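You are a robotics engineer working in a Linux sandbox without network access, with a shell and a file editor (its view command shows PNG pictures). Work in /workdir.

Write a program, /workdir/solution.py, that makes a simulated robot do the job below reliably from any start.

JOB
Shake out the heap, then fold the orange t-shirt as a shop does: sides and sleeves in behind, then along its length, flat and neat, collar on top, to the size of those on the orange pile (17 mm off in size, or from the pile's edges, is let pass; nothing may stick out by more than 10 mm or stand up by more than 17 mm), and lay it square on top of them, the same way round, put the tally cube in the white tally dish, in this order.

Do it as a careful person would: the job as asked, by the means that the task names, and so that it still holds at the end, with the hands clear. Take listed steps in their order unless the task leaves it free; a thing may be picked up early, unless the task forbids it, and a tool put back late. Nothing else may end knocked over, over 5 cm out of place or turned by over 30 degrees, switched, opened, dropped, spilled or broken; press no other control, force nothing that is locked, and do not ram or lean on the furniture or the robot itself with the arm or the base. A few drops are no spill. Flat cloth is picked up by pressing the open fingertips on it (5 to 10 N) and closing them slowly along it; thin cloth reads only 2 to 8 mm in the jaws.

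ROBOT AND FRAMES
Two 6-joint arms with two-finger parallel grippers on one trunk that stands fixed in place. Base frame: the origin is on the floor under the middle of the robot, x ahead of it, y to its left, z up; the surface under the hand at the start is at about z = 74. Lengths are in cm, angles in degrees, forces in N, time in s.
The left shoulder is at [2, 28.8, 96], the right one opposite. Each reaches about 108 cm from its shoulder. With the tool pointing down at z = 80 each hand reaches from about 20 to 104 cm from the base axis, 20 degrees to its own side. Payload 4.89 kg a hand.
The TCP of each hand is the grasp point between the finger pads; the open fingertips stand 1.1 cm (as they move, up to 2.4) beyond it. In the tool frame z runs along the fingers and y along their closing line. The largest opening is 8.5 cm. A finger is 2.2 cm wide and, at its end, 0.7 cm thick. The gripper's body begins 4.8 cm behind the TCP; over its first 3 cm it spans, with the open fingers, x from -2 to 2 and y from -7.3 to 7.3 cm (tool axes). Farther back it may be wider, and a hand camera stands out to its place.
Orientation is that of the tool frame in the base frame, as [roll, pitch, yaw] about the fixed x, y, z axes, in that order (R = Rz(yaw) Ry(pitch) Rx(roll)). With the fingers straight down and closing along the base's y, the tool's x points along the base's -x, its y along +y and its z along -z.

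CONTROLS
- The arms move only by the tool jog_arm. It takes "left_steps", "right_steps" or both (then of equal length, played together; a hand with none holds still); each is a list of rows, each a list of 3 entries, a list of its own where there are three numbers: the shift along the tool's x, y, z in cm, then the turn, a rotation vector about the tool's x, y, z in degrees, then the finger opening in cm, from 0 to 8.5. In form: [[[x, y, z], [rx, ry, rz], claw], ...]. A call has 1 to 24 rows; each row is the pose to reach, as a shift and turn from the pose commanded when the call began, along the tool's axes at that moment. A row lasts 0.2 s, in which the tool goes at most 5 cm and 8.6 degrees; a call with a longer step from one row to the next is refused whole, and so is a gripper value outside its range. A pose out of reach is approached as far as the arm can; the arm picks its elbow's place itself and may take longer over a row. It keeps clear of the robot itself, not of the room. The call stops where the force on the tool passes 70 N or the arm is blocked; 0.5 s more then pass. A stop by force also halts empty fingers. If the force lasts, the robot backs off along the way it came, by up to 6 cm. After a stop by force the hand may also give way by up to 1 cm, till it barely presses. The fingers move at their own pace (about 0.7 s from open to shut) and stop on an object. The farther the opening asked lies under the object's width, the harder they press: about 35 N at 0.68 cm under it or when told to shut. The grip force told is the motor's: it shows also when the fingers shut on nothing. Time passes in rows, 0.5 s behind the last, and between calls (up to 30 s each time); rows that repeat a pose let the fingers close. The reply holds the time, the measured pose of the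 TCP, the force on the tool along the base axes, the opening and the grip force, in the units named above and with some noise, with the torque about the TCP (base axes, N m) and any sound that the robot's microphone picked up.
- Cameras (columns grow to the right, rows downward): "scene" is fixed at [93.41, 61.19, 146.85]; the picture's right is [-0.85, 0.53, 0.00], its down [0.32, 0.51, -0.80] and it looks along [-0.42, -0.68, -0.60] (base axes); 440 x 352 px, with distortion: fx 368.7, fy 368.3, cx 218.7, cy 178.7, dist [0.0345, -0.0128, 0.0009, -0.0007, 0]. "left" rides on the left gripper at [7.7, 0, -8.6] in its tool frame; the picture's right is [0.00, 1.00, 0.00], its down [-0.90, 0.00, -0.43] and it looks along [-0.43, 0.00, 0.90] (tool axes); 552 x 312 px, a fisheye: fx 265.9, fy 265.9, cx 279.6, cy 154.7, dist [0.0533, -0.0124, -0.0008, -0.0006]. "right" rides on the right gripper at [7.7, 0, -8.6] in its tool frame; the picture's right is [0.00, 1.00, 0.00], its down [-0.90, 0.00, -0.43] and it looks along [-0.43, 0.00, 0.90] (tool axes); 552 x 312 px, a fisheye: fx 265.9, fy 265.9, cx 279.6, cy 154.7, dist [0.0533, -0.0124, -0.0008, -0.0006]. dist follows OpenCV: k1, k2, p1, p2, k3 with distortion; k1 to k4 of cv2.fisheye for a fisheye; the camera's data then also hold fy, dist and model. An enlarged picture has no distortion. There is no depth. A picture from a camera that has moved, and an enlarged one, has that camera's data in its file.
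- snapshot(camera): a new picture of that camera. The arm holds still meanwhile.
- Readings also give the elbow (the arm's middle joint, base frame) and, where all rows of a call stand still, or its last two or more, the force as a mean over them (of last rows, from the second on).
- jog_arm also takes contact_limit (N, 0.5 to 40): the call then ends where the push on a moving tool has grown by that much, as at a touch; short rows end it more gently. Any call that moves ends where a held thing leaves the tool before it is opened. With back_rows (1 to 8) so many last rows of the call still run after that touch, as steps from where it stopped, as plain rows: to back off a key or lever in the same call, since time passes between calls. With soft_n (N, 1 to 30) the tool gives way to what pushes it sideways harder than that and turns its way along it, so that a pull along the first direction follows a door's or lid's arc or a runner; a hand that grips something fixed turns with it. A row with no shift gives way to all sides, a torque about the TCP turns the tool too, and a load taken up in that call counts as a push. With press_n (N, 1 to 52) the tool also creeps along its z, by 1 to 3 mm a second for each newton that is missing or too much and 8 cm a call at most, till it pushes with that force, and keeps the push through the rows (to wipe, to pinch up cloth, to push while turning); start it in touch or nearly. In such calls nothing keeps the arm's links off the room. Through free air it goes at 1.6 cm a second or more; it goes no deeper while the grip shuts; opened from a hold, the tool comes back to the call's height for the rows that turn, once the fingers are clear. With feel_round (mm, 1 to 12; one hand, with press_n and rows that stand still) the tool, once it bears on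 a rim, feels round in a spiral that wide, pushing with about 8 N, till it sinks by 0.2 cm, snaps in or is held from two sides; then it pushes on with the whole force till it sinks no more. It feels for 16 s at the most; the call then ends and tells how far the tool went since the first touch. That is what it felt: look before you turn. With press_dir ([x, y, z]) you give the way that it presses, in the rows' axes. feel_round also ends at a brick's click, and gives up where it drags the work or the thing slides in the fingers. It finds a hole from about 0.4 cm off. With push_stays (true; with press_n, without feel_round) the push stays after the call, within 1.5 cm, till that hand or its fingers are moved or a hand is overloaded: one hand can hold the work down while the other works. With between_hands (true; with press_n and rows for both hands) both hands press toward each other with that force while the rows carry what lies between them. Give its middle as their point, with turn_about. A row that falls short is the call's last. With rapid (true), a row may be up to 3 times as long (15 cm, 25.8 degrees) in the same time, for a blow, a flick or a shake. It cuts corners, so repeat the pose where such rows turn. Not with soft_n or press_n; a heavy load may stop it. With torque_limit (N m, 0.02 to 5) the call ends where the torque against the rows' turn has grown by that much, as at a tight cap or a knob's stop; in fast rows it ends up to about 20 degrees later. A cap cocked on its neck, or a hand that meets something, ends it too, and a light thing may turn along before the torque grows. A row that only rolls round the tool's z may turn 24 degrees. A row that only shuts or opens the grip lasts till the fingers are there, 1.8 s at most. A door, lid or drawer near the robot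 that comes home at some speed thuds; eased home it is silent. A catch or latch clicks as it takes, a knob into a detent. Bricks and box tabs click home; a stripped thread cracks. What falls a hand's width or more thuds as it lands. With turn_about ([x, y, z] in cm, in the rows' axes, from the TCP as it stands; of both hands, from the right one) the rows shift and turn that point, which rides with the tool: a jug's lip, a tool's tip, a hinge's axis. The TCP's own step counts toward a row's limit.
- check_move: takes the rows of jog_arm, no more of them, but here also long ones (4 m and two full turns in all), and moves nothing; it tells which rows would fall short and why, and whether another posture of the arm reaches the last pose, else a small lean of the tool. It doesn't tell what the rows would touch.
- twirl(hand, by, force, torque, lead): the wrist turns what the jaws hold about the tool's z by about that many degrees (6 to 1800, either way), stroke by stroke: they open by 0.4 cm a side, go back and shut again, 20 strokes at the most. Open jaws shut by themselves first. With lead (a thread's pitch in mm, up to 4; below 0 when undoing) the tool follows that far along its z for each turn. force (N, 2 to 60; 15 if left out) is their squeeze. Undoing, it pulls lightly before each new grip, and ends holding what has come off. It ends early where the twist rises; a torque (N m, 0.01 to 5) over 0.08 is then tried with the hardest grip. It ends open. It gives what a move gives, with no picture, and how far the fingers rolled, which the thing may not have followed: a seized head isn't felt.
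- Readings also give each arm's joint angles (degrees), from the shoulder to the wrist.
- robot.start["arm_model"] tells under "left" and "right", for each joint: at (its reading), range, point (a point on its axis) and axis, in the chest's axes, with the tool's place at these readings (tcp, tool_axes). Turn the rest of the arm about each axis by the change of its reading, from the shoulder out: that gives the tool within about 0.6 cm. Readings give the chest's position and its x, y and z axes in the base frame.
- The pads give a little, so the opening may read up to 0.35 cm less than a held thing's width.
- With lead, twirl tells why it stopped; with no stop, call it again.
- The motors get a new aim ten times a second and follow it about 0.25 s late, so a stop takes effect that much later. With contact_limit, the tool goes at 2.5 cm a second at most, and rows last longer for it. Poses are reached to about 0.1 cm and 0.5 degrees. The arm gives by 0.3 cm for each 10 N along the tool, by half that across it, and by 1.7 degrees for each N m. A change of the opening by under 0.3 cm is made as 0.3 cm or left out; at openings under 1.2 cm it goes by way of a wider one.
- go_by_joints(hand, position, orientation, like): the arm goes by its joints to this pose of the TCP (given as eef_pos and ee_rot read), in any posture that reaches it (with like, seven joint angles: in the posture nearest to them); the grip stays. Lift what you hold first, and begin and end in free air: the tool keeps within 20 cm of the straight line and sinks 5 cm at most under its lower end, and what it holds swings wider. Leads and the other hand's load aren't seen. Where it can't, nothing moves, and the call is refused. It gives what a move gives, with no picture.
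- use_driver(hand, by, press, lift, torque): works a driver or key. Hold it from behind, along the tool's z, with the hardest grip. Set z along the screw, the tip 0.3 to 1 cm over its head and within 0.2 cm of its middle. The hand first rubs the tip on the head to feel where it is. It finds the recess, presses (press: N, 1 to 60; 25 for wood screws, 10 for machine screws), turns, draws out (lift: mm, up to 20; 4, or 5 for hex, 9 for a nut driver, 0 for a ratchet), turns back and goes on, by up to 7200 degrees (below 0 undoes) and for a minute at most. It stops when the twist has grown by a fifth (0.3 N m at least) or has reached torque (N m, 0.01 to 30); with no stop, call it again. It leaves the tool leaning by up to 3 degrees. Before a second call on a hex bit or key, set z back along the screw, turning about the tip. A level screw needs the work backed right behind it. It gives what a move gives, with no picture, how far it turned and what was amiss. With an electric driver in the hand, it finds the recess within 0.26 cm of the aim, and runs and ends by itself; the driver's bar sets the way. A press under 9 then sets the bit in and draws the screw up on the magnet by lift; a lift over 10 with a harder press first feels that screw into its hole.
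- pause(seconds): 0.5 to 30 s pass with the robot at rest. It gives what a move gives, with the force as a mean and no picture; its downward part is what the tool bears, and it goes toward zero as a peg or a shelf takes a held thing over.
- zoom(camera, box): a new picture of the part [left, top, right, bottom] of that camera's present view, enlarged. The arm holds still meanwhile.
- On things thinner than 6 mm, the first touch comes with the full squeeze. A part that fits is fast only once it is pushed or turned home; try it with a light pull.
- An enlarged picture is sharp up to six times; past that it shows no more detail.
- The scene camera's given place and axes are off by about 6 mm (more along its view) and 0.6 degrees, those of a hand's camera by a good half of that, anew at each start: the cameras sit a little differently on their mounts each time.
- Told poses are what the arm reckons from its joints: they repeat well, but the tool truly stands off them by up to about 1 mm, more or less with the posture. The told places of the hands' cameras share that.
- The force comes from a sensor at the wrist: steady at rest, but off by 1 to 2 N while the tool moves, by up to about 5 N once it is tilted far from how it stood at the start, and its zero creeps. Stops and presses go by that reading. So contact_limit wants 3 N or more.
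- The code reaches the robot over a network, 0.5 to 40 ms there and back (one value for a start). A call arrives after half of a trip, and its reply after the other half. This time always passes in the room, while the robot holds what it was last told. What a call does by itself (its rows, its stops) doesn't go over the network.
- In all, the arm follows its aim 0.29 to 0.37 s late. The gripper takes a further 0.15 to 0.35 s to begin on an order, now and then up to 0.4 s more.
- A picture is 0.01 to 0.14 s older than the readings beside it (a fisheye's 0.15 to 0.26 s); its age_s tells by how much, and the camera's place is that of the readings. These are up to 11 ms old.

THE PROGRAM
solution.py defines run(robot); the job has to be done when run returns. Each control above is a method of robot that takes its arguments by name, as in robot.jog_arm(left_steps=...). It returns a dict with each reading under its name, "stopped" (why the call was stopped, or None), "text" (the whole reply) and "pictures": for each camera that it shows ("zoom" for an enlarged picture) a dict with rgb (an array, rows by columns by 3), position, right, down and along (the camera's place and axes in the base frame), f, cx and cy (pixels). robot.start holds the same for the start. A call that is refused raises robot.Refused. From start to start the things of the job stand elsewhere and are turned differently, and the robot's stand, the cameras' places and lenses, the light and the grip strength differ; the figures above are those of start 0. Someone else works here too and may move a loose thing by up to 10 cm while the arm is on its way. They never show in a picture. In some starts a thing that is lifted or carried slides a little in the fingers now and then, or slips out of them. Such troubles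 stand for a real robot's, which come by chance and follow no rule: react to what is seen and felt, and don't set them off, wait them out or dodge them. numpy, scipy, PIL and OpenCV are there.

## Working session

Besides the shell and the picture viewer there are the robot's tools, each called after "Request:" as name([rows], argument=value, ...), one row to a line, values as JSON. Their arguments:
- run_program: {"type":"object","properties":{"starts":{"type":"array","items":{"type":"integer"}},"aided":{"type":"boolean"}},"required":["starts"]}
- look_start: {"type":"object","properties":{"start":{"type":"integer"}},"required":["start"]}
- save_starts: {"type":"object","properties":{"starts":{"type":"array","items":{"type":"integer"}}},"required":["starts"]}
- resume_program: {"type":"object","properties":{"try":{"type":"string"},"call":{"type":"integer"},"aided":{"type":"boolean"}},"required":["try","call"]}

Start 0 reads:
t: 0.0
left_eef_pos: [54.41, 13.47, 106.96]
left_ee_rot: [-180.0, -0.1, -179.9]
left_contact_force: [0.0, 0.0, 0.0]
left_torque: [0.0, 0.0, 0.0]
left_width: 8.51
left_gripper_force: 0.0
left_joint angles: [16.7, 8.1, 0.0, 92.0, 100.1, 90.0, 16.8]
left_elbow: [11.5, 39.59, 138.1]
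right_eef_pos: [46.56, -40.21, 100.65]
right_ee_rot: [180.0, 0.1, -179.9]
right_contact_force: [0.0, 0.0, 0.0]
right_torque: [0.0, 0.0, 0.0]
right_width: 8.51
right_gripper_force: 0.1
right_joint angles: [-16.8, -11.9, 0.0, 120.9, 109.1, 90.0, -16.8]
right_elbow: [-2.21, -38.8, 137.61]
chest position: [-0.0, -0.0, 95.99]
chest axes: [[1.0, 0.0004, 0.0], [-0.0004, 1.0, 0.0], [0.0, 0.0, 1.0]]
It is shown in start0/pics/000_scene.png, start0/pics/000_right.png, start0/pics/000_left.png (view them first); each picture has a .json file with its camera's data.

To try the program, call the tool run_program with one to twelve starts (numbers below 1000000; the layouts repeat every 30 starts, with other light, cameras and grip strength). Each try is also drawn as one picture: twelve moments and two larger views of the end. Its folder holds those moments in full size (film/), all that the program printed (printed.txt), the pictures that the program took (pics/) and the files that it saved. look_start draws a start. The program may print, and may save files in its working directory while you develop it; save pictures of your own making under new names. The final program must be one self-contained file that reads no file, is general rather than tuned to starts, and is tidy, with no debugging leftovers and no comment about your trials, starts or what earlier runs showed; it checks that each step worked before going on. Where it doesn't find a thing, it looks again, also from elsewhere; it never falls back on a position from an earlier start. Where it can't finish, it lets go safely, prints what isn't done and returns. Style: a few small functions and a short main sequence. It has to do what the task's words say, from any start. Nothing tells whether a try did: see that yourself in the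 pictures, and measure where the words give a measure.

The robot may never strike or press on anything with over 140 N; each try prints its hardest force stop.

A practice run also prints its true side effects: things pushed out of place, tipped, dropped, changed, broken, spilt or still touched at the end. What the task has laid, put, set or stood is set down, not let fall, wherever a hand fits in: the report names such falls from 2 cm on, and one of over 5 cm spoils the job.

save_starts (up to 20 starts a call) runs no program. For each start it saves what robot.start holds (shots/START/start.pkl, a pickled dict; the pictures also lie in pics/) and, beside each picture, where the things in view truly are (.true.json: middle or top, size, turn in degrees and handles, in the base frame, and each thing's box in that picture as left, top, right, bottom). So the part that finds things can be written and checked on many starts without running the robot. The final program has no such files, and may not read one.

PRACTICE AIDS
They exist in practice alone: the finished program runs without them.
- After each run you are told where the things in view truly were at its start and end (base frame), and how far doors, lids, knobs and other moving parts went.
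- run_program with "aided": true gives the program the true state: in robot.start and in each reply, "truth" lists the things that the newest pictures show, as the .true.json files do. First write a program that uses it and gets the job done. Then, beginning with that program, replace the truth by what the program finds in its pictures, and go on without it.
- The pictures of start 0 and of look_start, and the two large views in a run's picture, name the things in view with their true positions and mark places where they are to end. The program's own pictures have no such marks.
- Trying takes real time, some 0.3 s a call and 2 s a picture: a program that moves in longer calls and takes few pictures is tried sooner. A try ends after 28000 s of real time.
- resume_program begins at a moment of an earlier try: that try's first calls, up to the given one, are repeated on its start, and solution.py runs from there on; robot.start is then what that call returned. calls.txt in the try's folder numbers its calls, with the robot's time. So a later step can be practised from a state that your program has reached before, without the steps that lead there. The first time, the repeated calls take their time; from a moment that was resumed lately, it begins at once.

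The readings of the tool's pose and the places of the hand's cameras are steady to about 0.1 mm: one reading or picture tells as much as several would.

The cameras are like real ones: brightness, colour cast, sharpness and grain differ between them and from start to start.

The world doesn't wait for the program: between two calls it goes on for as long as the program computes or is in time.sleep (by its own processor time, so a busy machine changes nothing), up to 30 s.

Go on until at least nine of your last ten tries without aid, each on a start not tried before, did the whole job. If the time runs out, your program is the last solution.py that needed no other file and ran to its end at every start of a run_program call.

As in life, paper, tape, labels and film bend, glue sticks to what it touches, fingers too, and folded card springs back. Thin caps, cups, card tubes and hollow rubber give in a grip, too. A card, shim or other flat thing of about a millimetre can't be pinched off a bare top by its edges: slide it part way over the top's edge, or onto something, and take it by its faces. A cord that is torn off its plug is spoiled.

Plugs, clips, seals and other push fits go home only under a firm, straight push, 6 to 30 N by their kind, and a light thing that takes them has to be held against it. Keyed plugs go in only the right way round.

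```bash
cd /workdir; ls -laR . | head -50; cat start0/pics/*.json; nproc; free -g; python3 -c "import cv2, scipy, numpy; print(cv2.__version__, scipy.__version__, numpy.__version__)"; pip list 2>/dev/null
```

```text
.:
total 16
drwxr-xr-x  4 agent agent 4096 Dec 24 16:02 .
drwxr-xr-x 22 root  root  4096 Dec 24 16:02 ..
drwxr-xr-x  2 agent agent 4096 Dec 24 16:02 pics
drwxr-xr-x  3 agent agent 4096 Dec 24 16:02 start0

./pics:
total 8
drwxr-xr-x 2 agent agent 4096 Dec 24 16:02 .
drwxr-xr-x 4 agent agent 4096 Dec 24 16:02 ..

./start0:
total 12
drwxr-xr-x 3 agent agent 4096 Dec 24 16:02 .
drwxr-xr-x 4 agent agent 4096 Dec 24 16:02 ..
drwxr-xr-x 2 agent agent 4096 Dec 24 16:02 pics

./start0/pics:
total 736
drwxr-xr-x 2 agent agent   4096 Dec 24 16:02 .
drwxr-xr-x 3 agent agent   4096 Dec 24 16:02 ..
-rw-r--r-- 1 agent agent    269 Jan  1  1970 000_left.json
-rw-r--r-- 1 agent agent 260458 Jan  1  1970 000_left.png
-rw-r--r-- 1 agent agent    272 Jan  1  1970 000_right.json
-rw-r--r-- 1 agent agent 221921 Jan  1  1970 000_right.png
-rw-r--r-- 1 agent agent    275 Jan  1  1970 000_scene.json
-rw-r--r-- 1 agent agent 245045 Jan  1  1970 000_scene.png
{"position": [46.8, 13.43, 115.59], "right": [-0.002, 1.0, 0.0007], "down": [0.9027, 0.0015, 0.4302], "along": [0.4302, 0.0014, -0.9027], "f": 265.9, "cx": 279.6, "cy": 154.7, "fy": 265.9, "dist": [0.0533, -0.0124, -0.0008, -0.0006], "model": "fisheye", "age_s": 0.242}{"position": [38.93, -40.21, 109.32], "right": [-0.0008, 1.0, 0.0001], "down": [0.9017, 0.0006, 0.4323], "along": [0.4323, 0.0004, -0.9017], "f": 265.9, "cx": 279.6, "cy": 154.7, "fy": 265.9, "dist": [0.0533, -0.0124, -0.0008, -0.0006], "model": "fisheye", "age_s": 0.215}{"position": [93.41, 61.19, 146.85], "right": [-0.8489, 0.5285, 0.0], "down": [0.3169, 0.5091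, -0.8002], "along": [-0.4229, -0.6793, -0.5997], "f": 368.7, "cx": 218.7, "cy": 178.7, "fy": 368.3, "dist": [0.0345, -0.0128, 0.0009, -0.0007, 0], "model": "radial", "age_s": 0.091}2
               total        used        free      shared  buff/cache   available
Mem:               3           0           3           0           0           3
Swap:              0           0           0
4.12.0 1.16.1 2.3.5
```

View /workdir/start0/pics/000_scene.png

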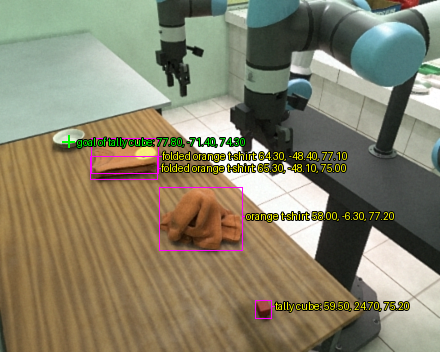

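View /workdir/start0/pics/000_right.png

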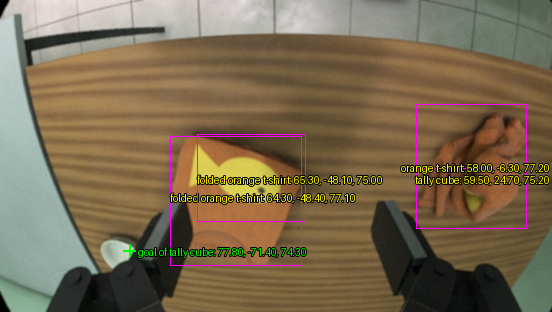

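View /workdir/start0/pics/000_left.png

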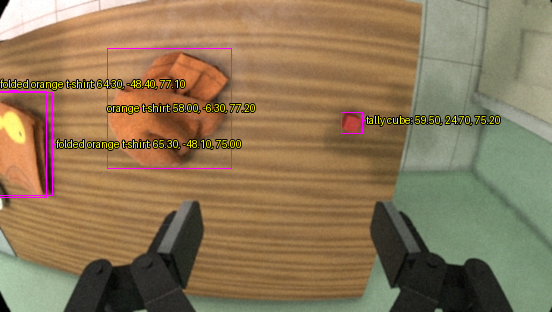

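Request:
save_starts(starts=[0,1,2,3,4,5,6,7,8,9,10,11,12,13,14,15,16,17,18,19])

```text
shots/0: start.pkl, pics/000_scene.true.json, pics/000_right.true.json, pics/000_left.true.json
shots/1: start.pkl, pics/000_scene.true.json, pics/000_right.true.json, pics/000_left.true.json
shots/2: start.pkl, pics/000_scene.true.json, pics/000_right.true.json, pics/000_left.true.json
shots/3: start.pkl, pics/000_scene.true.json, pics/000_right.true.json, pics/000_left.true.json
shots/4: start.pkl, pics/000_scene.true.json, pics/000_right.true.json, pics/000_left.true.json
shots/5: start.pkl, pics/000_scene.true.json, pics/000_right.true.json, pics/000_left.true.json
shots/6: start.pkl, pics/000_scene.true.json, pics/000_right.true.json, pics/000_left.true.json
shots/7: start.pkl, pics/000_scene.true.json, pics/000_right.true.json, pics/000_left.true.json
shots/8: start.pkl, pics/000_scene.true.json, pics/000_right.true.json, pics/000_left.true.json
shots/9: start.pkl, pics/000_scene.true.json, pics/000_right.true.json, pics/000_left.true.json
shots/10: start.pkl, pics/000_scene.true.json, pics/000_right.true.json, pics/000_left.true.json
shots/11: start.pkl, pics/000_scene.true.json, pics/000_right.true.json, pics/000_left.true.json
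shots/12: start.pkl, pics/000_scene.true.json, pics/000_right.true.json, pics/000_left.true.json
shots/13: start.pkl, pics/000_scene.true.json, pics/000_right.true.json, pics/000_left.true.json
shots/14: start.pkl, pics/000_scene.true.json, pics/000_right.true.json, pics/000_left.true.json
shots/15: start.pkl, pics/000_scene.true.json, pics/000_right.true.json, pics/000_left.true.json
shots/16: start.pkl, pics/000_scene.true.json, pics/000_right.true.json, pics/000_left.true.json
shots/17: start.pkl, pics/000_scene.true.json, pics/000_right.true.json, pics/000_left.true.json
shots/18: start.pkl, pics/000_scene.true.json, pics/000_right.true.json, pics/000_left.true.json
shots/19: start.pkl, pics/000_scene.true.json, pics/000_right.true.json, pics/000_left.true.json
```

```bash
cd /workdir; python3 -c "
import pickle, json, numpy as np, cv2
ims=[]
for i in range(20):
    s=pickle.load(open(f'shots/{i}/start.pkl','rb'))
    t=json.load(open(f'shots/{i}/pics/000_scene.true.json'))
    print(i, s['left_eef_pos'], s['right_eef_pos'], s['chest position'], s['pictures']['scene']['position'], s['pictures']['scene']['rgb'].shape, s['pictures']['left']['rgb'].shape, s['pictures']['left']['model'])
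    for th in t['things']:
        print('    ',{k:v for k,v in th.items() if k not in ('box','corners','tilt')})
    ims.append(s['pictures']['scene']['rgb'])
rows=[np.hstack(ims[r*4:r*4+4]) for r in range(5)]
cv2.imwrite('scenes.png',np.vstack(rows)[:,:,::-1])
"
```

```text
0 [54.41, 13.47, 106.96] [46.56, -40.21, 100.65] [-0.0, -0.0, 95.99] [ 93.41  61.19 146.85] (352, 440, 3) (312, 552, 3) fisheye
     {'name': 'orange t-shirt', 'centre': [58.0, -6.3, 77.2], 'top_z': 85.1, 'own_corners': [[65.9, -5.5, 74.1], [58.7, -6.7, 74.1], [52.6, 3.3, 74.1], [63.9, -13.7, 74.1]], 'lies_open': 0.21, 'neck': [49.6, -4.5, 74.5]}
     {'name': 'tally cube', 'centre': [59.5, 24.7, 75.2], 'size': [2.5, 2.5, 2.5], 'yaw': 75.0, 'foot_top_z': [74.0, 76.5]}
     {'name': 'white tally dish', 'top': [77.8, -71.4, 74.3], 'size': [5.6, 5.6], 'yaw': -6.0}
     {'name': 'folded orange t-shirt', 'centre': [64.3, -48.4, 77.1], 'size': [18.9, 22.9, 2.1], 'yaw': -110.0, 'foot_top_z': [76.1, 78.2]}
     {'name': 'folded orange t-shirt', 'centre': [65.3, -48.1, 75.0], 'size': [18.9, 22.9, 2.1], 'yaw': -112.0, 'foot_top_z': [73.8, 76.2]}
1 [59.27, 21.51, 106.56] [64.38, -29.16, 106.04] [0.01, 0.0, 96.01] [ 64.35  73.04 155.2 ] (352, 440, 3) (312, 552, 3) fisheye
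     {'name': 'orange t-shirt', 'centre': [85.4, 5.0, 77.2], 'top_z': 85.1, 'own_corners': [[93.1, 3.0, 74.1], [86.0, 4.5, 74.1], [83.8, 16.0, 74.1], [88.3, -4.0, 74.1]], 'lies_open': 0.21, 'neck': [78.2, 9.7, 74.5]}
     {'name': 'tally cube', 'centre': [70.9, 38.3, 75.2], 'size': [2.5, 2.5, 2.5], 'yaw': 91.0, 'foot_top_z': [74.0, 76.5]}
     {'name': 'white tally dish', 'top': [96.4, -49.2, 74.3], 'size': [5.6, 5.6], 'yaw': 29.0}
     {'name': 'folded orange t-shirt', 'centre': [71.3, -33.9, 77.1], 'size': [18.9, 22.9, 2.1], 'yaw': -107.0, 'foot_top_z': [76.1, 78.2]}
     {'name': 'folded orange t-shirt', 'centre': [72.3, -33.7, 75.0], 'size': [18.9, 22.9, 2.1], 'yaw': -109.0, 'foot_top_z': [73.8, 76.2]}
2 [55.84, 22.95, 109.69] [50.77, -23.71, 111.12] [0.0, 0.0, 95.99] [ 81.46   2.12 194.8 ] (352, 440, 3) (312, 552, 3) fisheye
     {'name': 'orange t-shirt', 'centre': [71.8, 3.8, 77.2], 'top_z': 85.1, 'own_corners': [[79.7, 2.8, 74.1], [72.4, 3.3, 74.1], [68.8, 14.5, 74.1], [75.8, -4.7, 74.1]], 'lies_open': 0.2, 'neck': [64.0, 7.6, 74.5]}
     {'name': 'tally cube', 'centre': [69.7, 40.2, 75.2], 'size': [2.5, 2.5, 2.5], 'yaw': 109.0, 'foot_top_z': [74.0, 76.5]}
     {'name': 'white tally dish', 'top': [97.2, -49.0, 74.3], 'size': [5.6, 5.6], 'yaw': -6.0}
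     {'name': 'folded orange t-shirt', 'centre': [73.2, -40.1, 77.1], 'size': [18.9, 22.9, 2.1], 'yaw': -101.0, 'foot_top_z': [76.1, 78.2]}
3 [66.42, 21.41, 103.63] [58.63, -22.05, 108.96] [0.01, -0.0, 96.0] [ 12.19   2.94 221.35] (352, 440, 3) (312, 552, 3) fisheye
     {'name': 'orange t-shirt', 'centre': [63.4, 9.8, 77.2], 'top_z': 85.1, 'own_corners': [[71.3, 10.5, 74.1], [64.1, 9.4, 74.1], [58.2, 19.5, 74.1], [69.1, 2.2, 74.1]], 'lies_open': 0.2, 'neck': [55.0, 11.7, 74.5]}
     {'name': 'tally cube', 'centre': [62.5, 39.8, 75.2], 'size': [2.5, 2.5, 2.5], 'yaw': 75.0, 'foot_top_z': [74.0, 76.5]}
     {'name': 'white tally dish', 'top': [87.1, -53.8, 74.3], 'size': [5.6, 5.6], 'yaw': 20.0}
     {'name': 'folded orange t-shirt', 'centre': [61.4, -40.3, 77.1], 'size': [18.9, 22.9, 2.1], 'yaw': -85.0, 'foot_top_z': [76.1, 78.2]}
     {'name': 'folded orange t-shirt', 'centre': [62.6, -39.5, 75.0], 'size': [18.9, 22.9, 2.1], 'yaw': -87.0, 'foot_top_z': [73.8, 76.2]}
4 [47.37, -2.92, 111.13] [51.2, -60.39, 108.66] [-0.0, -0.01, 95.98] [ 89.46  41.92 163.41] (352, 440, 3) (312, 552, 3) fisheye
     {'name': 'orange t-shirt', 'centre': [63.0, -21.9, 77.2], 'top_z': 85.1, 'own_corners': [[70.7, -23.9, 74.1], [63.6, -22.4, 74.1], [61.5, -10.9, 74.1], [65.8, -30.9, 74.1]], 'lies_open': 0.21, 'neck': [55.8, -17.1, 74.5]}
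     {'name': 'tally cube', 'centre': [55.5, 13.4, 75.2], 'size': [2.5, 2.5, 2.5], 'yaw': 95.0, 'foot_top_z': [74.0, 76.5]}
     {'name': 'white tally dish', 'top': [78.3, -78.9, 74.3], 'size': [5.6, 5.6], 'yaw': 1.0}
     {'name': 'folded orange t-shirt', 'centre': [61.9, -59.9, 77.1], 'size': [18.9, 22.9, 2.1], 'yaw': -95.0, 'foot_top_z': [76.1, 78.2]}
     {'name': 'folded orange t-shirt', 'centre': [62.9, -60.1, 75.0], 'size': [18.9, 22.9, 2.1], 'yaw': -98.0, 'foot_top_z': [73.8, 76.2]}
5 [67.87, 32.53, 106.68] [65.66, -27.15, 101.14] [-0.01, 0.01, 96.01] [ 74.71   2.64 191.46] (352, 440, 3) (312, 552, 3) fisheye
     {'name': 'orange t-shirt', 'centre': [47.2, 6.9, 77.2], 'top_z': 85.1, 'own_corners': [[54.8, 9.0, 74.1], [47.9, 6.7, 74.1], [40.3, 15.6, 74.1], [54.1, 0.5, 74.1]], 'lies_open': 0.21, 'neck': [38.6, 7.4, 74.5]}
     {'name': 'tally cube', 'centre': [44.9, 40.8, 75.2], 'size': [2.5, 2.5, 2.5], 'yaw': 119.0, 'foot_top_z': [74.0, 76.5]}
     {'name': 'white tally dish', 'top': [71.8, -47.6, 74.3], 'size': [5.6, 5.6], 'yaw': -18.0}
     {'name': 'folded orange t-shirt', 'centre': [45.5, -32.0, 77.1], 'size': [18.9, 22.9, 2.1], 'yaw': -79.0, 'foot_top_z': [76.1, 78.2]}
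     {'name': 'folded orange t-shirt', 'centre': [46.6, -30.8, 75.0], 'size': [18.9, 22.9, 2.1], 'yaw': -82.0, 'foot_top_z': [73.8, 76.2]}
     {'name': 'white tally dish', 'centre': [71.8, -47.6, 75.7], 'size': [11.0, 10.7, 3.3], 'yaw': -18.0, 'foot_top_z': [74.0, 77.3]}
6 [60.03, 29.06, 107.72] [61.9, -17.88, 107.62] [-0.0, 0.0, 96.0] [ 24.68  11.15 194.65] (352, 440, 3) (312, 552, 3) fisheye
     {'name': 'orange t-shirt', 'centre': [44.2, 8.8, 77.2], 'top_z': 85.1, 'own_corners': [[52.1, 9.0, 74.1], [44.8, 8.4, 74.1], [39.6, 18.8, 74.1], [49.4, 0.9, 74.1]], 'lies_open': 0.2, 'neck': [35.9, 11.3, 74.5]}
     {'name': 'tally cube', 'centre': [34.6, 43.8, 75.2], 'size': [2.5, 2.5, 2.5], 'yaw': 89.0, 'foot_top_z': [74.0, 76.5]}
     {'name': 'white tally dish', 'top': [59.1, -50.0, 74.3], 'size': [5.6, 5.6], 'yaw': -1.0}
     {'name': 'folded orange t-shirt', 'centre': [41.3, -29.3, 77.1], 'size': [18.9, 22.9, 2.1], 'yaw': -70.0, 'foot_top_z': [76.1, 78.2]}
     {'name': 'folded orange t-shirt', 'centre': [42.2, -28.3, 75.0], 'size': [18.9, 22.9, 2.1], 'yaw': -73.0, 'foot_top_z': [73.8, 76.2]}
7 [55.57, 37.0, 107.95] [55.41, -8.6, 107.03] [-0.0, 0.01, 96.0] [ 66.56  -7.18 194.67] (352, 440, 3) (312, 552, 3) fisheye
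     {'name': 'orange t-shirt', 'centre': [54.4, 17.3, 77.2], 'top_z': 85.1, 'own_corners': [[61.9, 14.8, 74.1], [54.9, 16.7, 74.1], [53.5, 28.4, 74.1], [56.6, 8.2, 74.1]], 'lies_open': 0.21, 'neck': [47.5, 22.6, 74.5]}
     {'name': 'tally cube', 'centre': [40.0, 50.3, 75.2], 'size': [2.5, 2.5, 2.5], 'yaw': 101.0, 'foot_top_z': [74.0, 76.5]}
     {'name': 'white tally dish', 'top': [66.4, -46.1, 74.3], 'size': [5.6, 5.6], 'yaw': 8.0}
     {'name': 'folded orange t-shirt', 'centre': [46.6, -26.0, 77.1], 'size': [18.9, 22.9, 2.1], 'yaw': -98.0, 'foot_top_z': [76.1, 78.2]}
     {'name': 'folded orange t-shirt', 'centre': [47.6, -26.3, 75.0], 'size': [18.9, 22.9, 2.1], 'yaw': -100.0, 'foot_top_z': [73.8, 76.2]}
8 [41.62, 48.54, 101.31] [55.6, 7.16, 103.49] [0.0, -0.02, 95.99] [ 70.81  36.49 188.44] (352, 440, 3) (312, 552, 3) fisheye
     {'name': 'orange t-shirt', 'centre': [67.3, 43.8, 77.2], 'top_z': 85.1, 'own_corners': [[75.1, 45.5, 74.1], [68.1, 43.6, 74.1], [61.0, 52.9, 74.1], [73.9, 37.1, 74.1]], 'lies_open': 0.21, 'neck': [58.7, 44.8, 74.5]}
     {'name': 'tally cube', 'centre': [53.9, 70.8, 75.2], 'size': [2.5, 2.5, 2.5], 'yaw': 94.0, 'foot_top_z': [74.0, 76.5]}
     {'name': 'white tally dish', 'top': [80.0, -14.7, 74.3], 'size': [5.6, 5.6], 'yaw': -29.0}
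     {'name': 'folded orange t-shirt', 'centre': [56.6, 1.0, 77.1], 'size': [18.9, 22.9, 2.1], 'yaw': -97.0, 'foot_top_z': [76.1, 78.2]}
     {'name': 'folded orange t-shirt', 'centre': [57.6, 0.6, 75.0], 'size': [18.9, 22.9, 2.1], 'yaw': -99.0, 'foot_top_z': [73.8, 76.2]}
     {'name': 'white tally dish', 'centre': [80.0, -14.7, 75.7], 'size': [11.0, 10.7, 3.3], 'yaw': -29.0, 'foot_top_z': [74.0, 77.3]}
9 [53.51, 39.02, 104.49] [58.89, -13.13, 108.98] [0.0, 0.01, 96.0] [ 85.92  -0.57 228.7 ] (352, 440, 3) (312, 552, 3) fisheye
     {'name': 'orange t-shirt', 'centre': [60.3, 12.9, 77.2], 'top_z': 85.1, 'own_corners': [[68.2, 11.9, 74.1], [60.9, 12.4, 74.1], [57.4, 23.6, 74.1], [64.2, 4.3, 74.1]], 'lies_open': 0.21, 'neck': [52.6, 16.8, 74.5]}
     {'name': 'tally cube', 'centre': [52.4, 50.4, 75.2], 'size': [2.5, 2.5, 2.5], 'yaw': 69.0, 'foot_top_z': [74.0, 76.5]}
     {'name': 'white tally dish', 'top': [76.1, -46.5, 74.3], 'size': [5.6, 5.6], 'yaw': -3.0}
     {'name': 'folded orange t-shirt', 'centre': [57.3, -25.0, 77.1], 'size': [18.9, 22.9, 2.1], 'yaw': -105.0, 'foot_top_z': [76.1, 78.2]}
     {'name': 'folded orange t-shirt', 'centre': [58.3, -24.9, 75.0], 'size': [18.9, 22.9, 2.1], 'yaw': -108.0, 'foot_top_z': [73.8, 76.2]}
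10 [54.25, 13.97, 110.24] [61.03, -42.09, 102.12] [-0.0, -0.01, 95.99] [ 83.48 -15.29 194.14] (352, 440, 3) (312, 552, 3) fisheye
     {'name': 'orange t-shirt', 'centre': [70.5, -6.1, 77.2], 'top_z': 85.1, 'own_corners': [[77.5, -2.4, 74.1], [71.3, -6.1, 74.1], [62.0, 0.9, 74.1], [78.7, -10.8, 74.1]], 'lies_open': 0.2, 'neck': [62.0, -7.5, 74.5]}
     {'name': 'tally cube', 'centre': [60.5, 30.6, 75.2], 'size': [2.5, 2.5, 2.5], 'yaw': 66.0, 'foot_top_z': [74.0, 76.5]}
     {'name': 'white tally dish', 'top': [88.0, -59.0, 74.3], 'size': [5.6, 5.6], 'yaw': -1.0}
     {'name': 'folded orange t-shirt', 'centre': [64.0, -48.0, 77.1], 'size': [18.9, 22.9, 2.1], 'yaw': -95.0, 'foot_top_z': [76.1, 78.2]}
     {'name': 'folded orange t-shirt', 'centre': [65.0, -48.2, 75.0], 'size': [18.9, 22.9, 2.1], 'yaw': -98.0, 'foot_top_z': [73.8, 76.2]}
     {'name': 'white tally dish', 'centre': [88.0, -59.0, 75.7], 'size': [11.0, 10.7, 3.3], 'yaw': -1.0, 'foot_top_z': [74.0, 77.3]}
11 [53.59, 16.76, 102.38] [52.86, -29.59, 105.02] [0.01, -0.01, 96.01] [ 94.16  -6.04 225.57] (352, 440, 3) (312, 552, 3) fisheye
     {'name': 'orange t-shirt', 'centre': [65.7, -1.8, 77.2], 'top_z': 85.1, 'own_corners': [[73.6, -1.3, 74.1], [66.4, -2.2, 74.1], [60.7, 8.0, 74.1], [71.2, -9.5, 74.1]], 'lies_open': 0.2, 'neck': [57.3, 0.4, 74.5]}
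     {'name': 'tally cube', 'centre': [59.8, 30.4, 75.2], 'size': [2.5, 2.5, 2.5], 'yaw': 96.0, 'foot_top_z': [74.0, 76.5]}
     {'name': 'white tally dish', 'top': [78.1, -62.3, 74.3], 'size': [5.6, 5.6], 'yaw': 13.0}
     {'name': 'folded orange t-shirt', 'centre': [56.2, -41.7, 77.1], 'size': [18.9, 22.9, 2.1], 'yaw': -74.0, 'foot_top_z': [76.1, 78.2]}
     {'name': 'folded orange t-shirt', 'centre': [57.1, -40.5, 75.0], 'size': [18.9, 22.9, 2.1], 'yaw': -76.0, 'foot_top_z': [73.8, 76.2]}
12 [58.01, 17.77, 110.22] [54.74, -27.3, 109.74] [-0.02, 0.03, 96.01] [ 80.93 -16.33 232.79] (352, 440, 3) (312, 552, 3) fisheye
     {'name': 'orange t-shirt', 'centre': [61.1, 6.7, 77.2], 'top_z': 85.1, 'own_corners': [[68.9, 5.2, 74.1], [61.6, 6.1, 74.1], [58.7, 17.4, 74.1], [64.6, -2.1, 74.1]], 'lies_open': 0.21, 'neck': [53.5, 10.9, 74.5]}
     {'name': 'tally cube', 'centre': [60.4, 38.4, 75.2], 'size': [2.5, 2.5, 2.5], 'yaw': 113.0, 'foot_top_z': [74.0, 76.5]}
     {'name': 'white tally dish', 'top': [88.5, -58.4, 74.3], 'size': [5.6, 5.6], 'yaw': 16.0}
     {'name': 'folded orange t-shirt', 'centre': [62.8, -41.7, 77.1], 'size': [18.9, 22.9, 2.1], 'yaw': -98.0, 'foot_top_z': [76.1, 78.2]}
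     {'name': 'folded orange t-shirt', 'centre': [63.8, -42.0, 75.0], 'size': [18.9, 22.9, 2.1], 'yaw': -101.0, 'foot_top_z': [73.8, 76.2]}
13 [35.03, 89.11, 103.11] [46.9, 6.91, 106.78] [0.01, -0.0, 95.99] [ 93.56 134.25 186.96] (352, 440, 3) (312, 552, 3) fisheye
     {'name': 'orange t-shirt', 'centre': [70.1, 59.1, 77.2], 'top_z': 85.1, 'own_corners': [[77.9, 57.6, 74.1], [70.6, 58.6, 74.1], [67.6, 69.9, 74.1], [73.6, 50.3, 74.1]], 'lies_open': 0.21, 'neck': [62.5, 63.3, 74.5]}
     {'name': 'tally cube', 'centre': [64.1, 88.3, 75.2], 'size': [2.5, 2.5, 2.5], 'yaw': 99.0, 'foot_top_z': [74.0, 76.5]}
     {'name': 'white tally dish', 'top': [84.1, -9.0, 74.3], 'size': [5.6, 5.6], 'yaw': 17.0}
     {'name': 'folded orange t-shirt', 'centre': [71.6, 12.3, 77.1], 'size': [18.9, 22.9, 2.1], 'yaw': -90.0, 'foot_top_z': [76.1, 78.2]}
     {'name': 'folded orange t-shirt', 'centre': [72.6, 12.6, 75.0], 'size': [18.9, 22.9, 2.1], 'yaw': -93.0, 'foot_top_z': [73.8, 76.2]}
14 [58.26, 20.32, 105.19] [56.49, -19.2, 103.31] [-0.01, 0.0, 96.0] [ 75.36  70.45 157.83] (352, 440, 3) (312, 552, 3) fisheye
     {'name': 'orange t-shirt', 'centre': [69.5, 13.1, 77.2], 'top_z': 85.1, 'own_corners': [[77.4, 13.5, 74.1], [70.2, 12.7, 74.1], [64.6, 23.0, 74.1], [74.9, 5.3, 74.1]], 'lies_open': 0.21, 'neck': [61.1, 15.4, 74.5]}
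     {'name': 'tally cube', 'centre': [63.7, 39.5, 75.2], 'size': [2.5, 2.5, 2.5], 'yaw': 99.0, 'foot_top_z': [74.0, 76.5]}
     {'name': 'white tally dish', 'top': [83.9, -59.3, 74.3], 'size': [5.6, 5.6], 'yaw': 3.0}
     {'name': 'folded orange t-shirt', 'centre': [60.2, -38.9, 77.1], 'size': [18.9, 22.9, 2.1], 'yaw': -95.0, 'foot_top_z': [76.1, 78.2]}
     {'name': 'folded orange t-shirt', 'centre': [61.2, -39.1, 75.0], 'size': [18.9, 22.9, 2.1], 'yaw': -98.0, 'foot_top_z': [73.8, 76.2]}
15 [59.99, 12.93, 102.23] [65.28, -45.94, 104.39] [-0.01, -0.01, 96.0] [ 83.56 -11.98 197.84] (352, 440, 3) (312, 552, 3) fisheye
     {'name': 'orange t-shirt', 'centre': [68.3, 1.6, 77.2], 'top_z': 85.1, 'own_corners': [[76.0, -0.4, 74.1], [68.8, 1.1, 74.1], [66.7, 12.6, 74.1], [71.1, -7.4, 74.1]], 'lies_open': 0.21, 'neck': [61.1, 6.4, 74.5]}
     {'name': 'tally cube', 'centre': [59.0, 30.0, 75.2], 'size': [2.5, 2.5, 2.5], 'yaw': 55.0, 'foot_top_z': [74.0, 76.5]}
     {'name': 'white tally dish', 'top': [87.8, -67.9, 74.3], 'size': [5.6, 5.6], 'yaw': 1.0}
     {'name': 'folded orange t-shirt', 'centre': [68.0, -46.9, 77.1], 'size': [18.9, 22.9, 2.1], 'yaw': -81.0, 'foot_top_z': [76.1, 78.2]}
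     {'name': 'folded orange t-shirt', 'centre': [69.1, -45.8, 75.0], 'size': [18.9, 22.9, 2.1], 'yaw': -83.0, 'foot_top_z': [73.8, 76.2]}
     {'name': 'white tally dish', 'centre': [87.8, -67.9, 75.7], 'size': [11.0, 10.7, 3.3], 'yaw': 1.0, 'foot_top_z': [74.0, 77.3]}
16 [50.61, 24.1, 106.73] [53.2, -17.71, 105.15] [-0.01, -0.01, 96.01] [ 95.54  15.34 188.68] (352, 440, 3) (312, 552, 3) fisheye
     {'name': 'orange t-shirt', 'centre': [66.3, 13.0, 77.2], 'top_z': 85.1, 'own_corners': [[74.1, 14.1, 74.1], [67.0, 12.7, 74.1], [60.6, 22.5, 74.1], [72.3, 5.8, 74.1]], 'lies_open': 0.2, 'neck': [57.8, 14.7, 74.5]}
     {'name': 'tally cube', 'centre': [70.3, 40.0, 75.2], 'size': [2.5, 2.5, 2.5], 'yaw': 108.0, 'foot_top_z': [74.0, 76.5]}
     {'name': 'white tally dish', 'top': [90.1, -51.1, 74.3], 'size': [5.6, 5.6], 'yaw': -10.0}
     {'name': 'folded orange t-shirt', 'centre': [72.1, -30.6, 77.1], 'size': [18.9, 22.9, 2.1], 'yaw': -84.0, 'foot_top_z': [76.1, 78.2]}
     {'name': 'folded orange t-shirt', 'centre': [73.2, -29.7, 75.0], 'size': [18.9, 22.9, 2.1], 'yaw': -86.0, 'foot_top_z': [73.8, 76.2]}
17 [51.87, 44.04, 107.96] [56.01, -0.51, 108.05] [0.02, 0.0, 95.99] [ 70.32  35.35 189.85] (352, 440, 3) (312, 552, 3) fisheye
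     {'name': 'orange t-shirt', 'centre': [54.7, 37.4, 77.2], 'top_z': 85.1, 'own_corners': [[61.7, 41.2, 74.1], [55.5, 37.4, 74.1], [46.1, 44.4, 74.1], [62.9, 32.7, 74.1]], 'lies_open': 0.2, 'neck': [46.2, 36.0, 74.5]}
     {'name': 'tally cube', 'centre': [44.6, 62.0, 75.2], 'size': [2.5, 2.5, 2.5], 'yaw': 68.0, 'foot_top_z': [74.0, 76.5]}
     {'name': 'white tally dish', 'top': [72.2, -32.9, 74.3], 'size': [5.6, 5.6], 'yaw': -17.0}
     {'name': 'folded orange t-shirt', 'centre': [58.0, -11.0, 77.1], 'size': [18.9, 22.9, 2.1], 'yaw': -110.0, 'foot_top_z': [76.1, 78.2]}
     {'name': 'folded orange t-shirt', 'centre': [58.9, -10.7, 75.0], 'size': [18.9, 22.9, 2.1], 'yaw': -113.0, 'foot_top_z': [73.8, 76.2]}
18 [58.78, 36.22, 100.68] [53.93, -15.3, 106.01] [0.02, 0.0, 96.0] [ 62.24   2.26 191.78] (352, 440, 3) (312, 552, 3) fisheye
     {'name': 'orange t-shirt', 'centre': [48.6, 14.8, 77.2], 'top_z': 85.1, 'own_corners': [[56.5, 14.8, 74.1], [49.2, 14.4, 74.1], [44.1, 24.9, 74.1], [53.7, 6.8, 74.1]], 'lies_open': 0.21, 'neck': [40.3, 17.4, 74.5]}
     {'name': 'tally cube', 'centre': [37.3, 39.6, 75.2], 'size': [2.5, 2.5, 2.5], 'yaw': 70.0, 'foot_top_z': [74.0, 76.5]}
     {'name': 'white tally dish', 'top': [63.3, -47.0, 74.3], 'size': [5.6, 5.6], 'yaw': 32.0}
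     {'name': 'folded orange t-shirt', 'centre': [37.1, -36.2, 77.1], 'size': [18.9, 22.9, 2.1], 'yaw': -81.0, 'foot_top_z': [76.1, 78.2]}
     {'name': 'folded orange t-shirt', 'centre': [38.2, -35.0, 75.0], 'size': [18.9, 22.9, 2.1], 'yaw': -83.0, 'foot_top_z': [73.8, 76.2]}
19 [55.93, 2.48, 104.32] [53.71, -57.96, 102.53] [-0.01, 0.01, 96.0] [ 73.12  46.7  168.24] (352, 440, 3) (312, 552, 3) fisheye
     {'name': 'orange t-shirt', 'centre': [64.1, -17.5, 77.2], 'top_z': 85.1, 'own_corners': [[71.9, -19.0, 74.1], [64.6, -18.0, 74.1], [61.8, -6.7, 74.1], [67.5, -26.3, 74.1]], 'lies_open': 0.21, 'neck': [56.5, -13.2, 74.5]}
     {'name': 'tally cube', 'centre': [51.0, 18.7, 75.2], 'size': [2.5, 2.5, 2.5], 'yaw': 92.0, 'foot_top_z': [74.0, 76.5]}
     {'name': 'white tally dish', 'top': [72.5, -79.5, 74.3], 'size': [5.6, 5.6], 'yaw': -9.0}
     {'name': 'folded orange t-shirt', 'centre': [55.6, -57.1, 77.1], 'size': [18.9, 22.9, 2.1], 'yaw': -83.0, 'foot_top_z': [76.1, 78.2]}
     {'name': 'folded orange t-shirt', 'centre': [56.8, -56.1, 75.0], 'size': [18.9, 22.9, 2.1], 'yaw': -85.0, 'foot_top_z': [73.8, 76.2]}
     {'name': 'white tally dish', 'centre': [72.5, -79.5, 75.7], 'size': [11.0, 10.7, 3.3], 'yaw': -9.0, 'foot_top_z': [74.0, 77.3]}
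```

View /workdir/scenes.png

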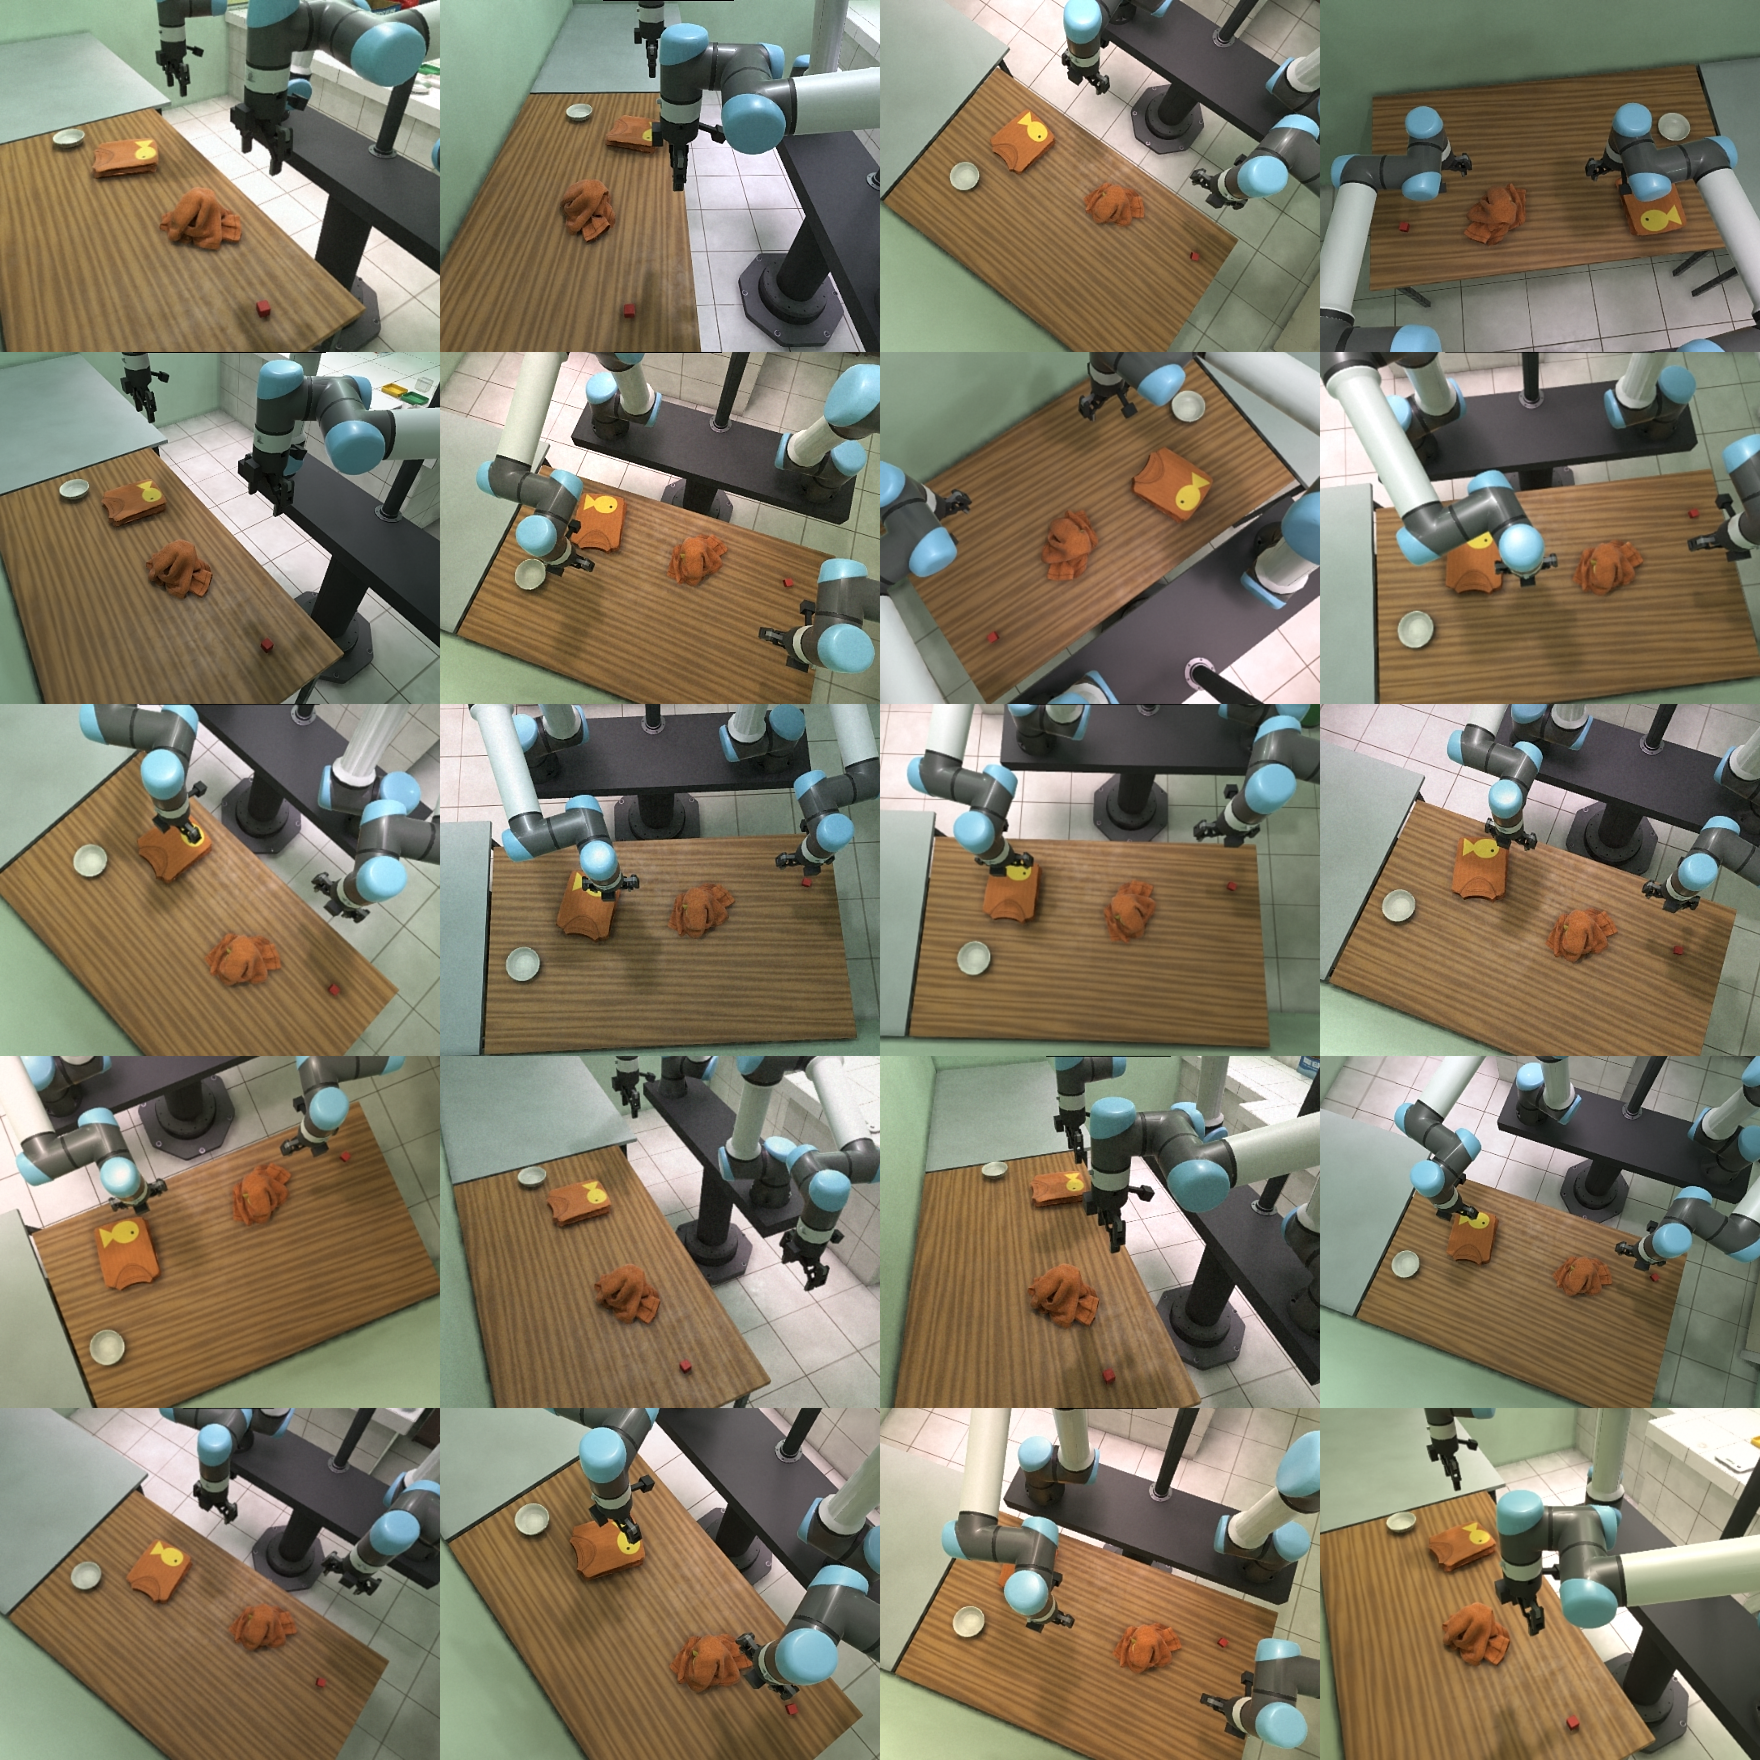

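Request:
save_starts(starts=[20,21,22,23,24,25,26,27,28,29,30,31,32,33,60,61])

```text
shots/20: start.pkl, pics/000_scene.true.json, pics/000_right.true.json, pics/000_left.true.json
shots/21: start.pkl, pics/000_scene.true.json, pics/000_right.true.json, pics/000_left.true.json
shots/22: start.pkl, pics/000_scene.true.json, pics/000_right.true.json, pics/000_left.true.json
shots/23: start.pkl, pics/000_scene.true.json, pics/000_right.true.json, pics/000_left.true.json
shots/24: start.pkl, pics/000_scene.true.json, pics/000_right.true.json, pics/000_left.true.json
shots/25: start.pkl, pics/000_scene.true.json, pics/000_right.true.json, pics/000_left.true.json
shots/26: start.pkl, pics/000_scene.true.json, pics/000_right.true.json, pics/000_left.true.json
shots/27: start.pkl, pics/000_scene.true.json, pics/000_right.true.json, pics/000_left.true.json
shots/28: start.pkl, pics/000_scene.true.json, pics/000_right.true.json, pics/000_left.true.json
shots/29: start.pkl, pics/000_scene.true.json, pics/000_right.true.json, pics/000_left.true.json
shots/30: start.pkl, pics/000_scene.true.json, pics/000_right.true.json, pics/000_left.true.json
shots/31: start.pkl, pics/000_scene.true.json, pics/000_right.true.json, pics/000_left.true.json
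shots/32: start.pkl, pics/000_scene.true.json, pics/000_right.true.json, pics/000_left.true.json
shots/33: start.pkl, pics/000_scene.true.json, pics/000_right.true.json, pics/000_left.true.json
shots/60: start.pkl, pics/000_scene.true.json, pics/000_right.true.json, pics/000_left.true.json
shots/61: start.pkl, pics/000_scene.true.json, pics/000_right.true.json, pics/000_left.true.json
```

```bash
cd /workdir; python3 -c "
import pickle, json, numpy as np, cv2
ims=[]
for i in list(range(20,34))+[60,61]:
    s=pickle.load(open(f'shots/{i}/start.pkl','rb'))
    t=json.load(open(f'shots/{i}/pics/000_scene.true.json'))
    d={}
    for th in t['things']:
        d.setdefault(th['name'],[]).append(th)
    sh=d['orange t-shirt'][0]
    c=np.array(sh['centre']); oc=np.array(sh['own_corners'])-c
    print(i, s['pictures']['scene']['position'], 'heap',sh['centre'][:2], round(np.degrees(np.arctan2(oc[0,1],oc[0,0]))), np.round(np.linalg.norm(oc[:,:2],axis=1),1),'cube',d['tally cube'][0]['centre'][:2],'dish',d['white tally dish'][0]['top'][:2],'pile',d['folded orange t-shirt'][0]['centre'],d['folded orange t-shirt'][0]['yaw'])
    ims.append(s['pictures']['scene']['rgb'])
rows=[np.hstack(ims[r*4:r*4+4]) for r in range(4)]
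cv2.imwrite('scenes.png',np.vstack(rows)[:,:,::-1])
"
```

```text
20 [101.48  -8.07 225.92] heap [83.4, 9.4] -6 [ 8.   0.8 11.   9.5] cube [69.7, 37.2] dish [95.2, -49.9] pile [71.1, -42.0, 77.1] -106.0
21 [ 82.78  24.97 189.58] heap [68.2, 13.5] -1 [ 7.9  0.8 11.   9.4] cube [68.8, 41.1] dish [91.3, -49.5] pile [67.7, -34.8, 77.1] -84.0
22 [ 14.96  69.13 110.64] heap [63.5, -3.5] -20 [ 7.9  0.7 11.   9.4] cube [57.6, 20.7] dish [83.1, -69.8] pile [58.9, -58.8, 77.1] -66.0
23 [ 80.42  18.33 189.53] heap [72.6, 12.3] 18 [ 8.   0.8 11.   9.4] cube [59.0, 38.4] dish [85.9, -48.4] pile [60.7, -35.2, 77.1] -96.0
24 [ 40.39 -39.83 233.16] heap [67.7, -17.1] -13 [ 8.   0.8 11.1  9.4] cube [60.6, 20.0] dish [81.2, -77.7] pile [66.9, -54.3, 77.1] -102.0
25 [ 69.34  -9.93 222.02] heap [67.5, 32.9] 1 [ 7.9  0.7 11.1  9.4] cube [56.8, 59.9] dish [81.2, -23.3] pile [52.8, -13.5, 77.1] -88.0
26 [ 27.27 -32.97 201.71] heap [40.2, -28.3] 27 [ 8.   0.8 11.1  9.5] cube [33.9, 0.2] dish [63.7, -93.3] pile [34.5, -77.4, 77.1] -86.0
27 [ 87.15  47.13 175.5 ] heap [69.2, 5.6] 16 [ 7.9  0.7 11.   9.4] cube [65.9, 35.4] dish [86.8, -62.2] pile [75.3, -39.7, 77.1] -83.0
28 [ 56.39  -5.93 196.72] heap [51.9, 22.2] 10 [ 7.9  0.8 11.1  9.5] cube [42.1, 50.3] dish [66.4, -47.6] pile [44.8, -26.0, 77.1] -90.0
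29 [ 71.83  22.04 191.19] heap [58.8, 20.2] -21 [ 7.9  0.8 11.   9.5] cube [48.8, 52.4] dish [66.9, -44.2] pile [51.1, -19.3, 77.1] -69.0
30 [ 16.02 -17.06 226.6 ] heap [58.0, -6.3] 6 [ 7.9  0.8 11.   9.5] cube [59.5, 24.7] dish [77.8, -71.4] pile [64.3, -48.4, 77.1] -110.0
31 [ 92.89  50.75 174.35] heap [85.4, 5.0] -15 [ 8.   0.8 11.1  9.5] cube [70.9, 38.3] dish [96.4, -49.2] pile [71.3, -33.9, 77.1] -107.0
32 [ 77.94  28.93 189.45] heap [71.8, 3.8] -7 [ 8.   0.8 11.1  9.4] cube [69.7, 40.2] dish [97.2, -49.0] pile [73.2, -40.1, 77.1] -101.0
33 [ 94.32 -16.35 228.31] heap [63.4, 9.8] 5 [ 7.9  0.8 11.   9.5] cube [62.5, 39.8] dish [87.1, -53.8] pile [61.4, -40.3, 77.1] -85.0
60 [ 91.42 -14.86 228.95] heap [58.0, -6.3] 6 [ 7.9  0.8 11.   9.5] cube [59.5, 24.7] dish [77.8, -71.4] pile [64.3, -48.4, 77.1] -110.0
61 [108.73  66.93 153.01] heap [85.4, 5.0] -15 [ 8.   0.8 11.   9.5] cube [70.9, 38.3] dish [96.4, -49.2] pile [71.3, -33.9, 77.1] -107.0
```

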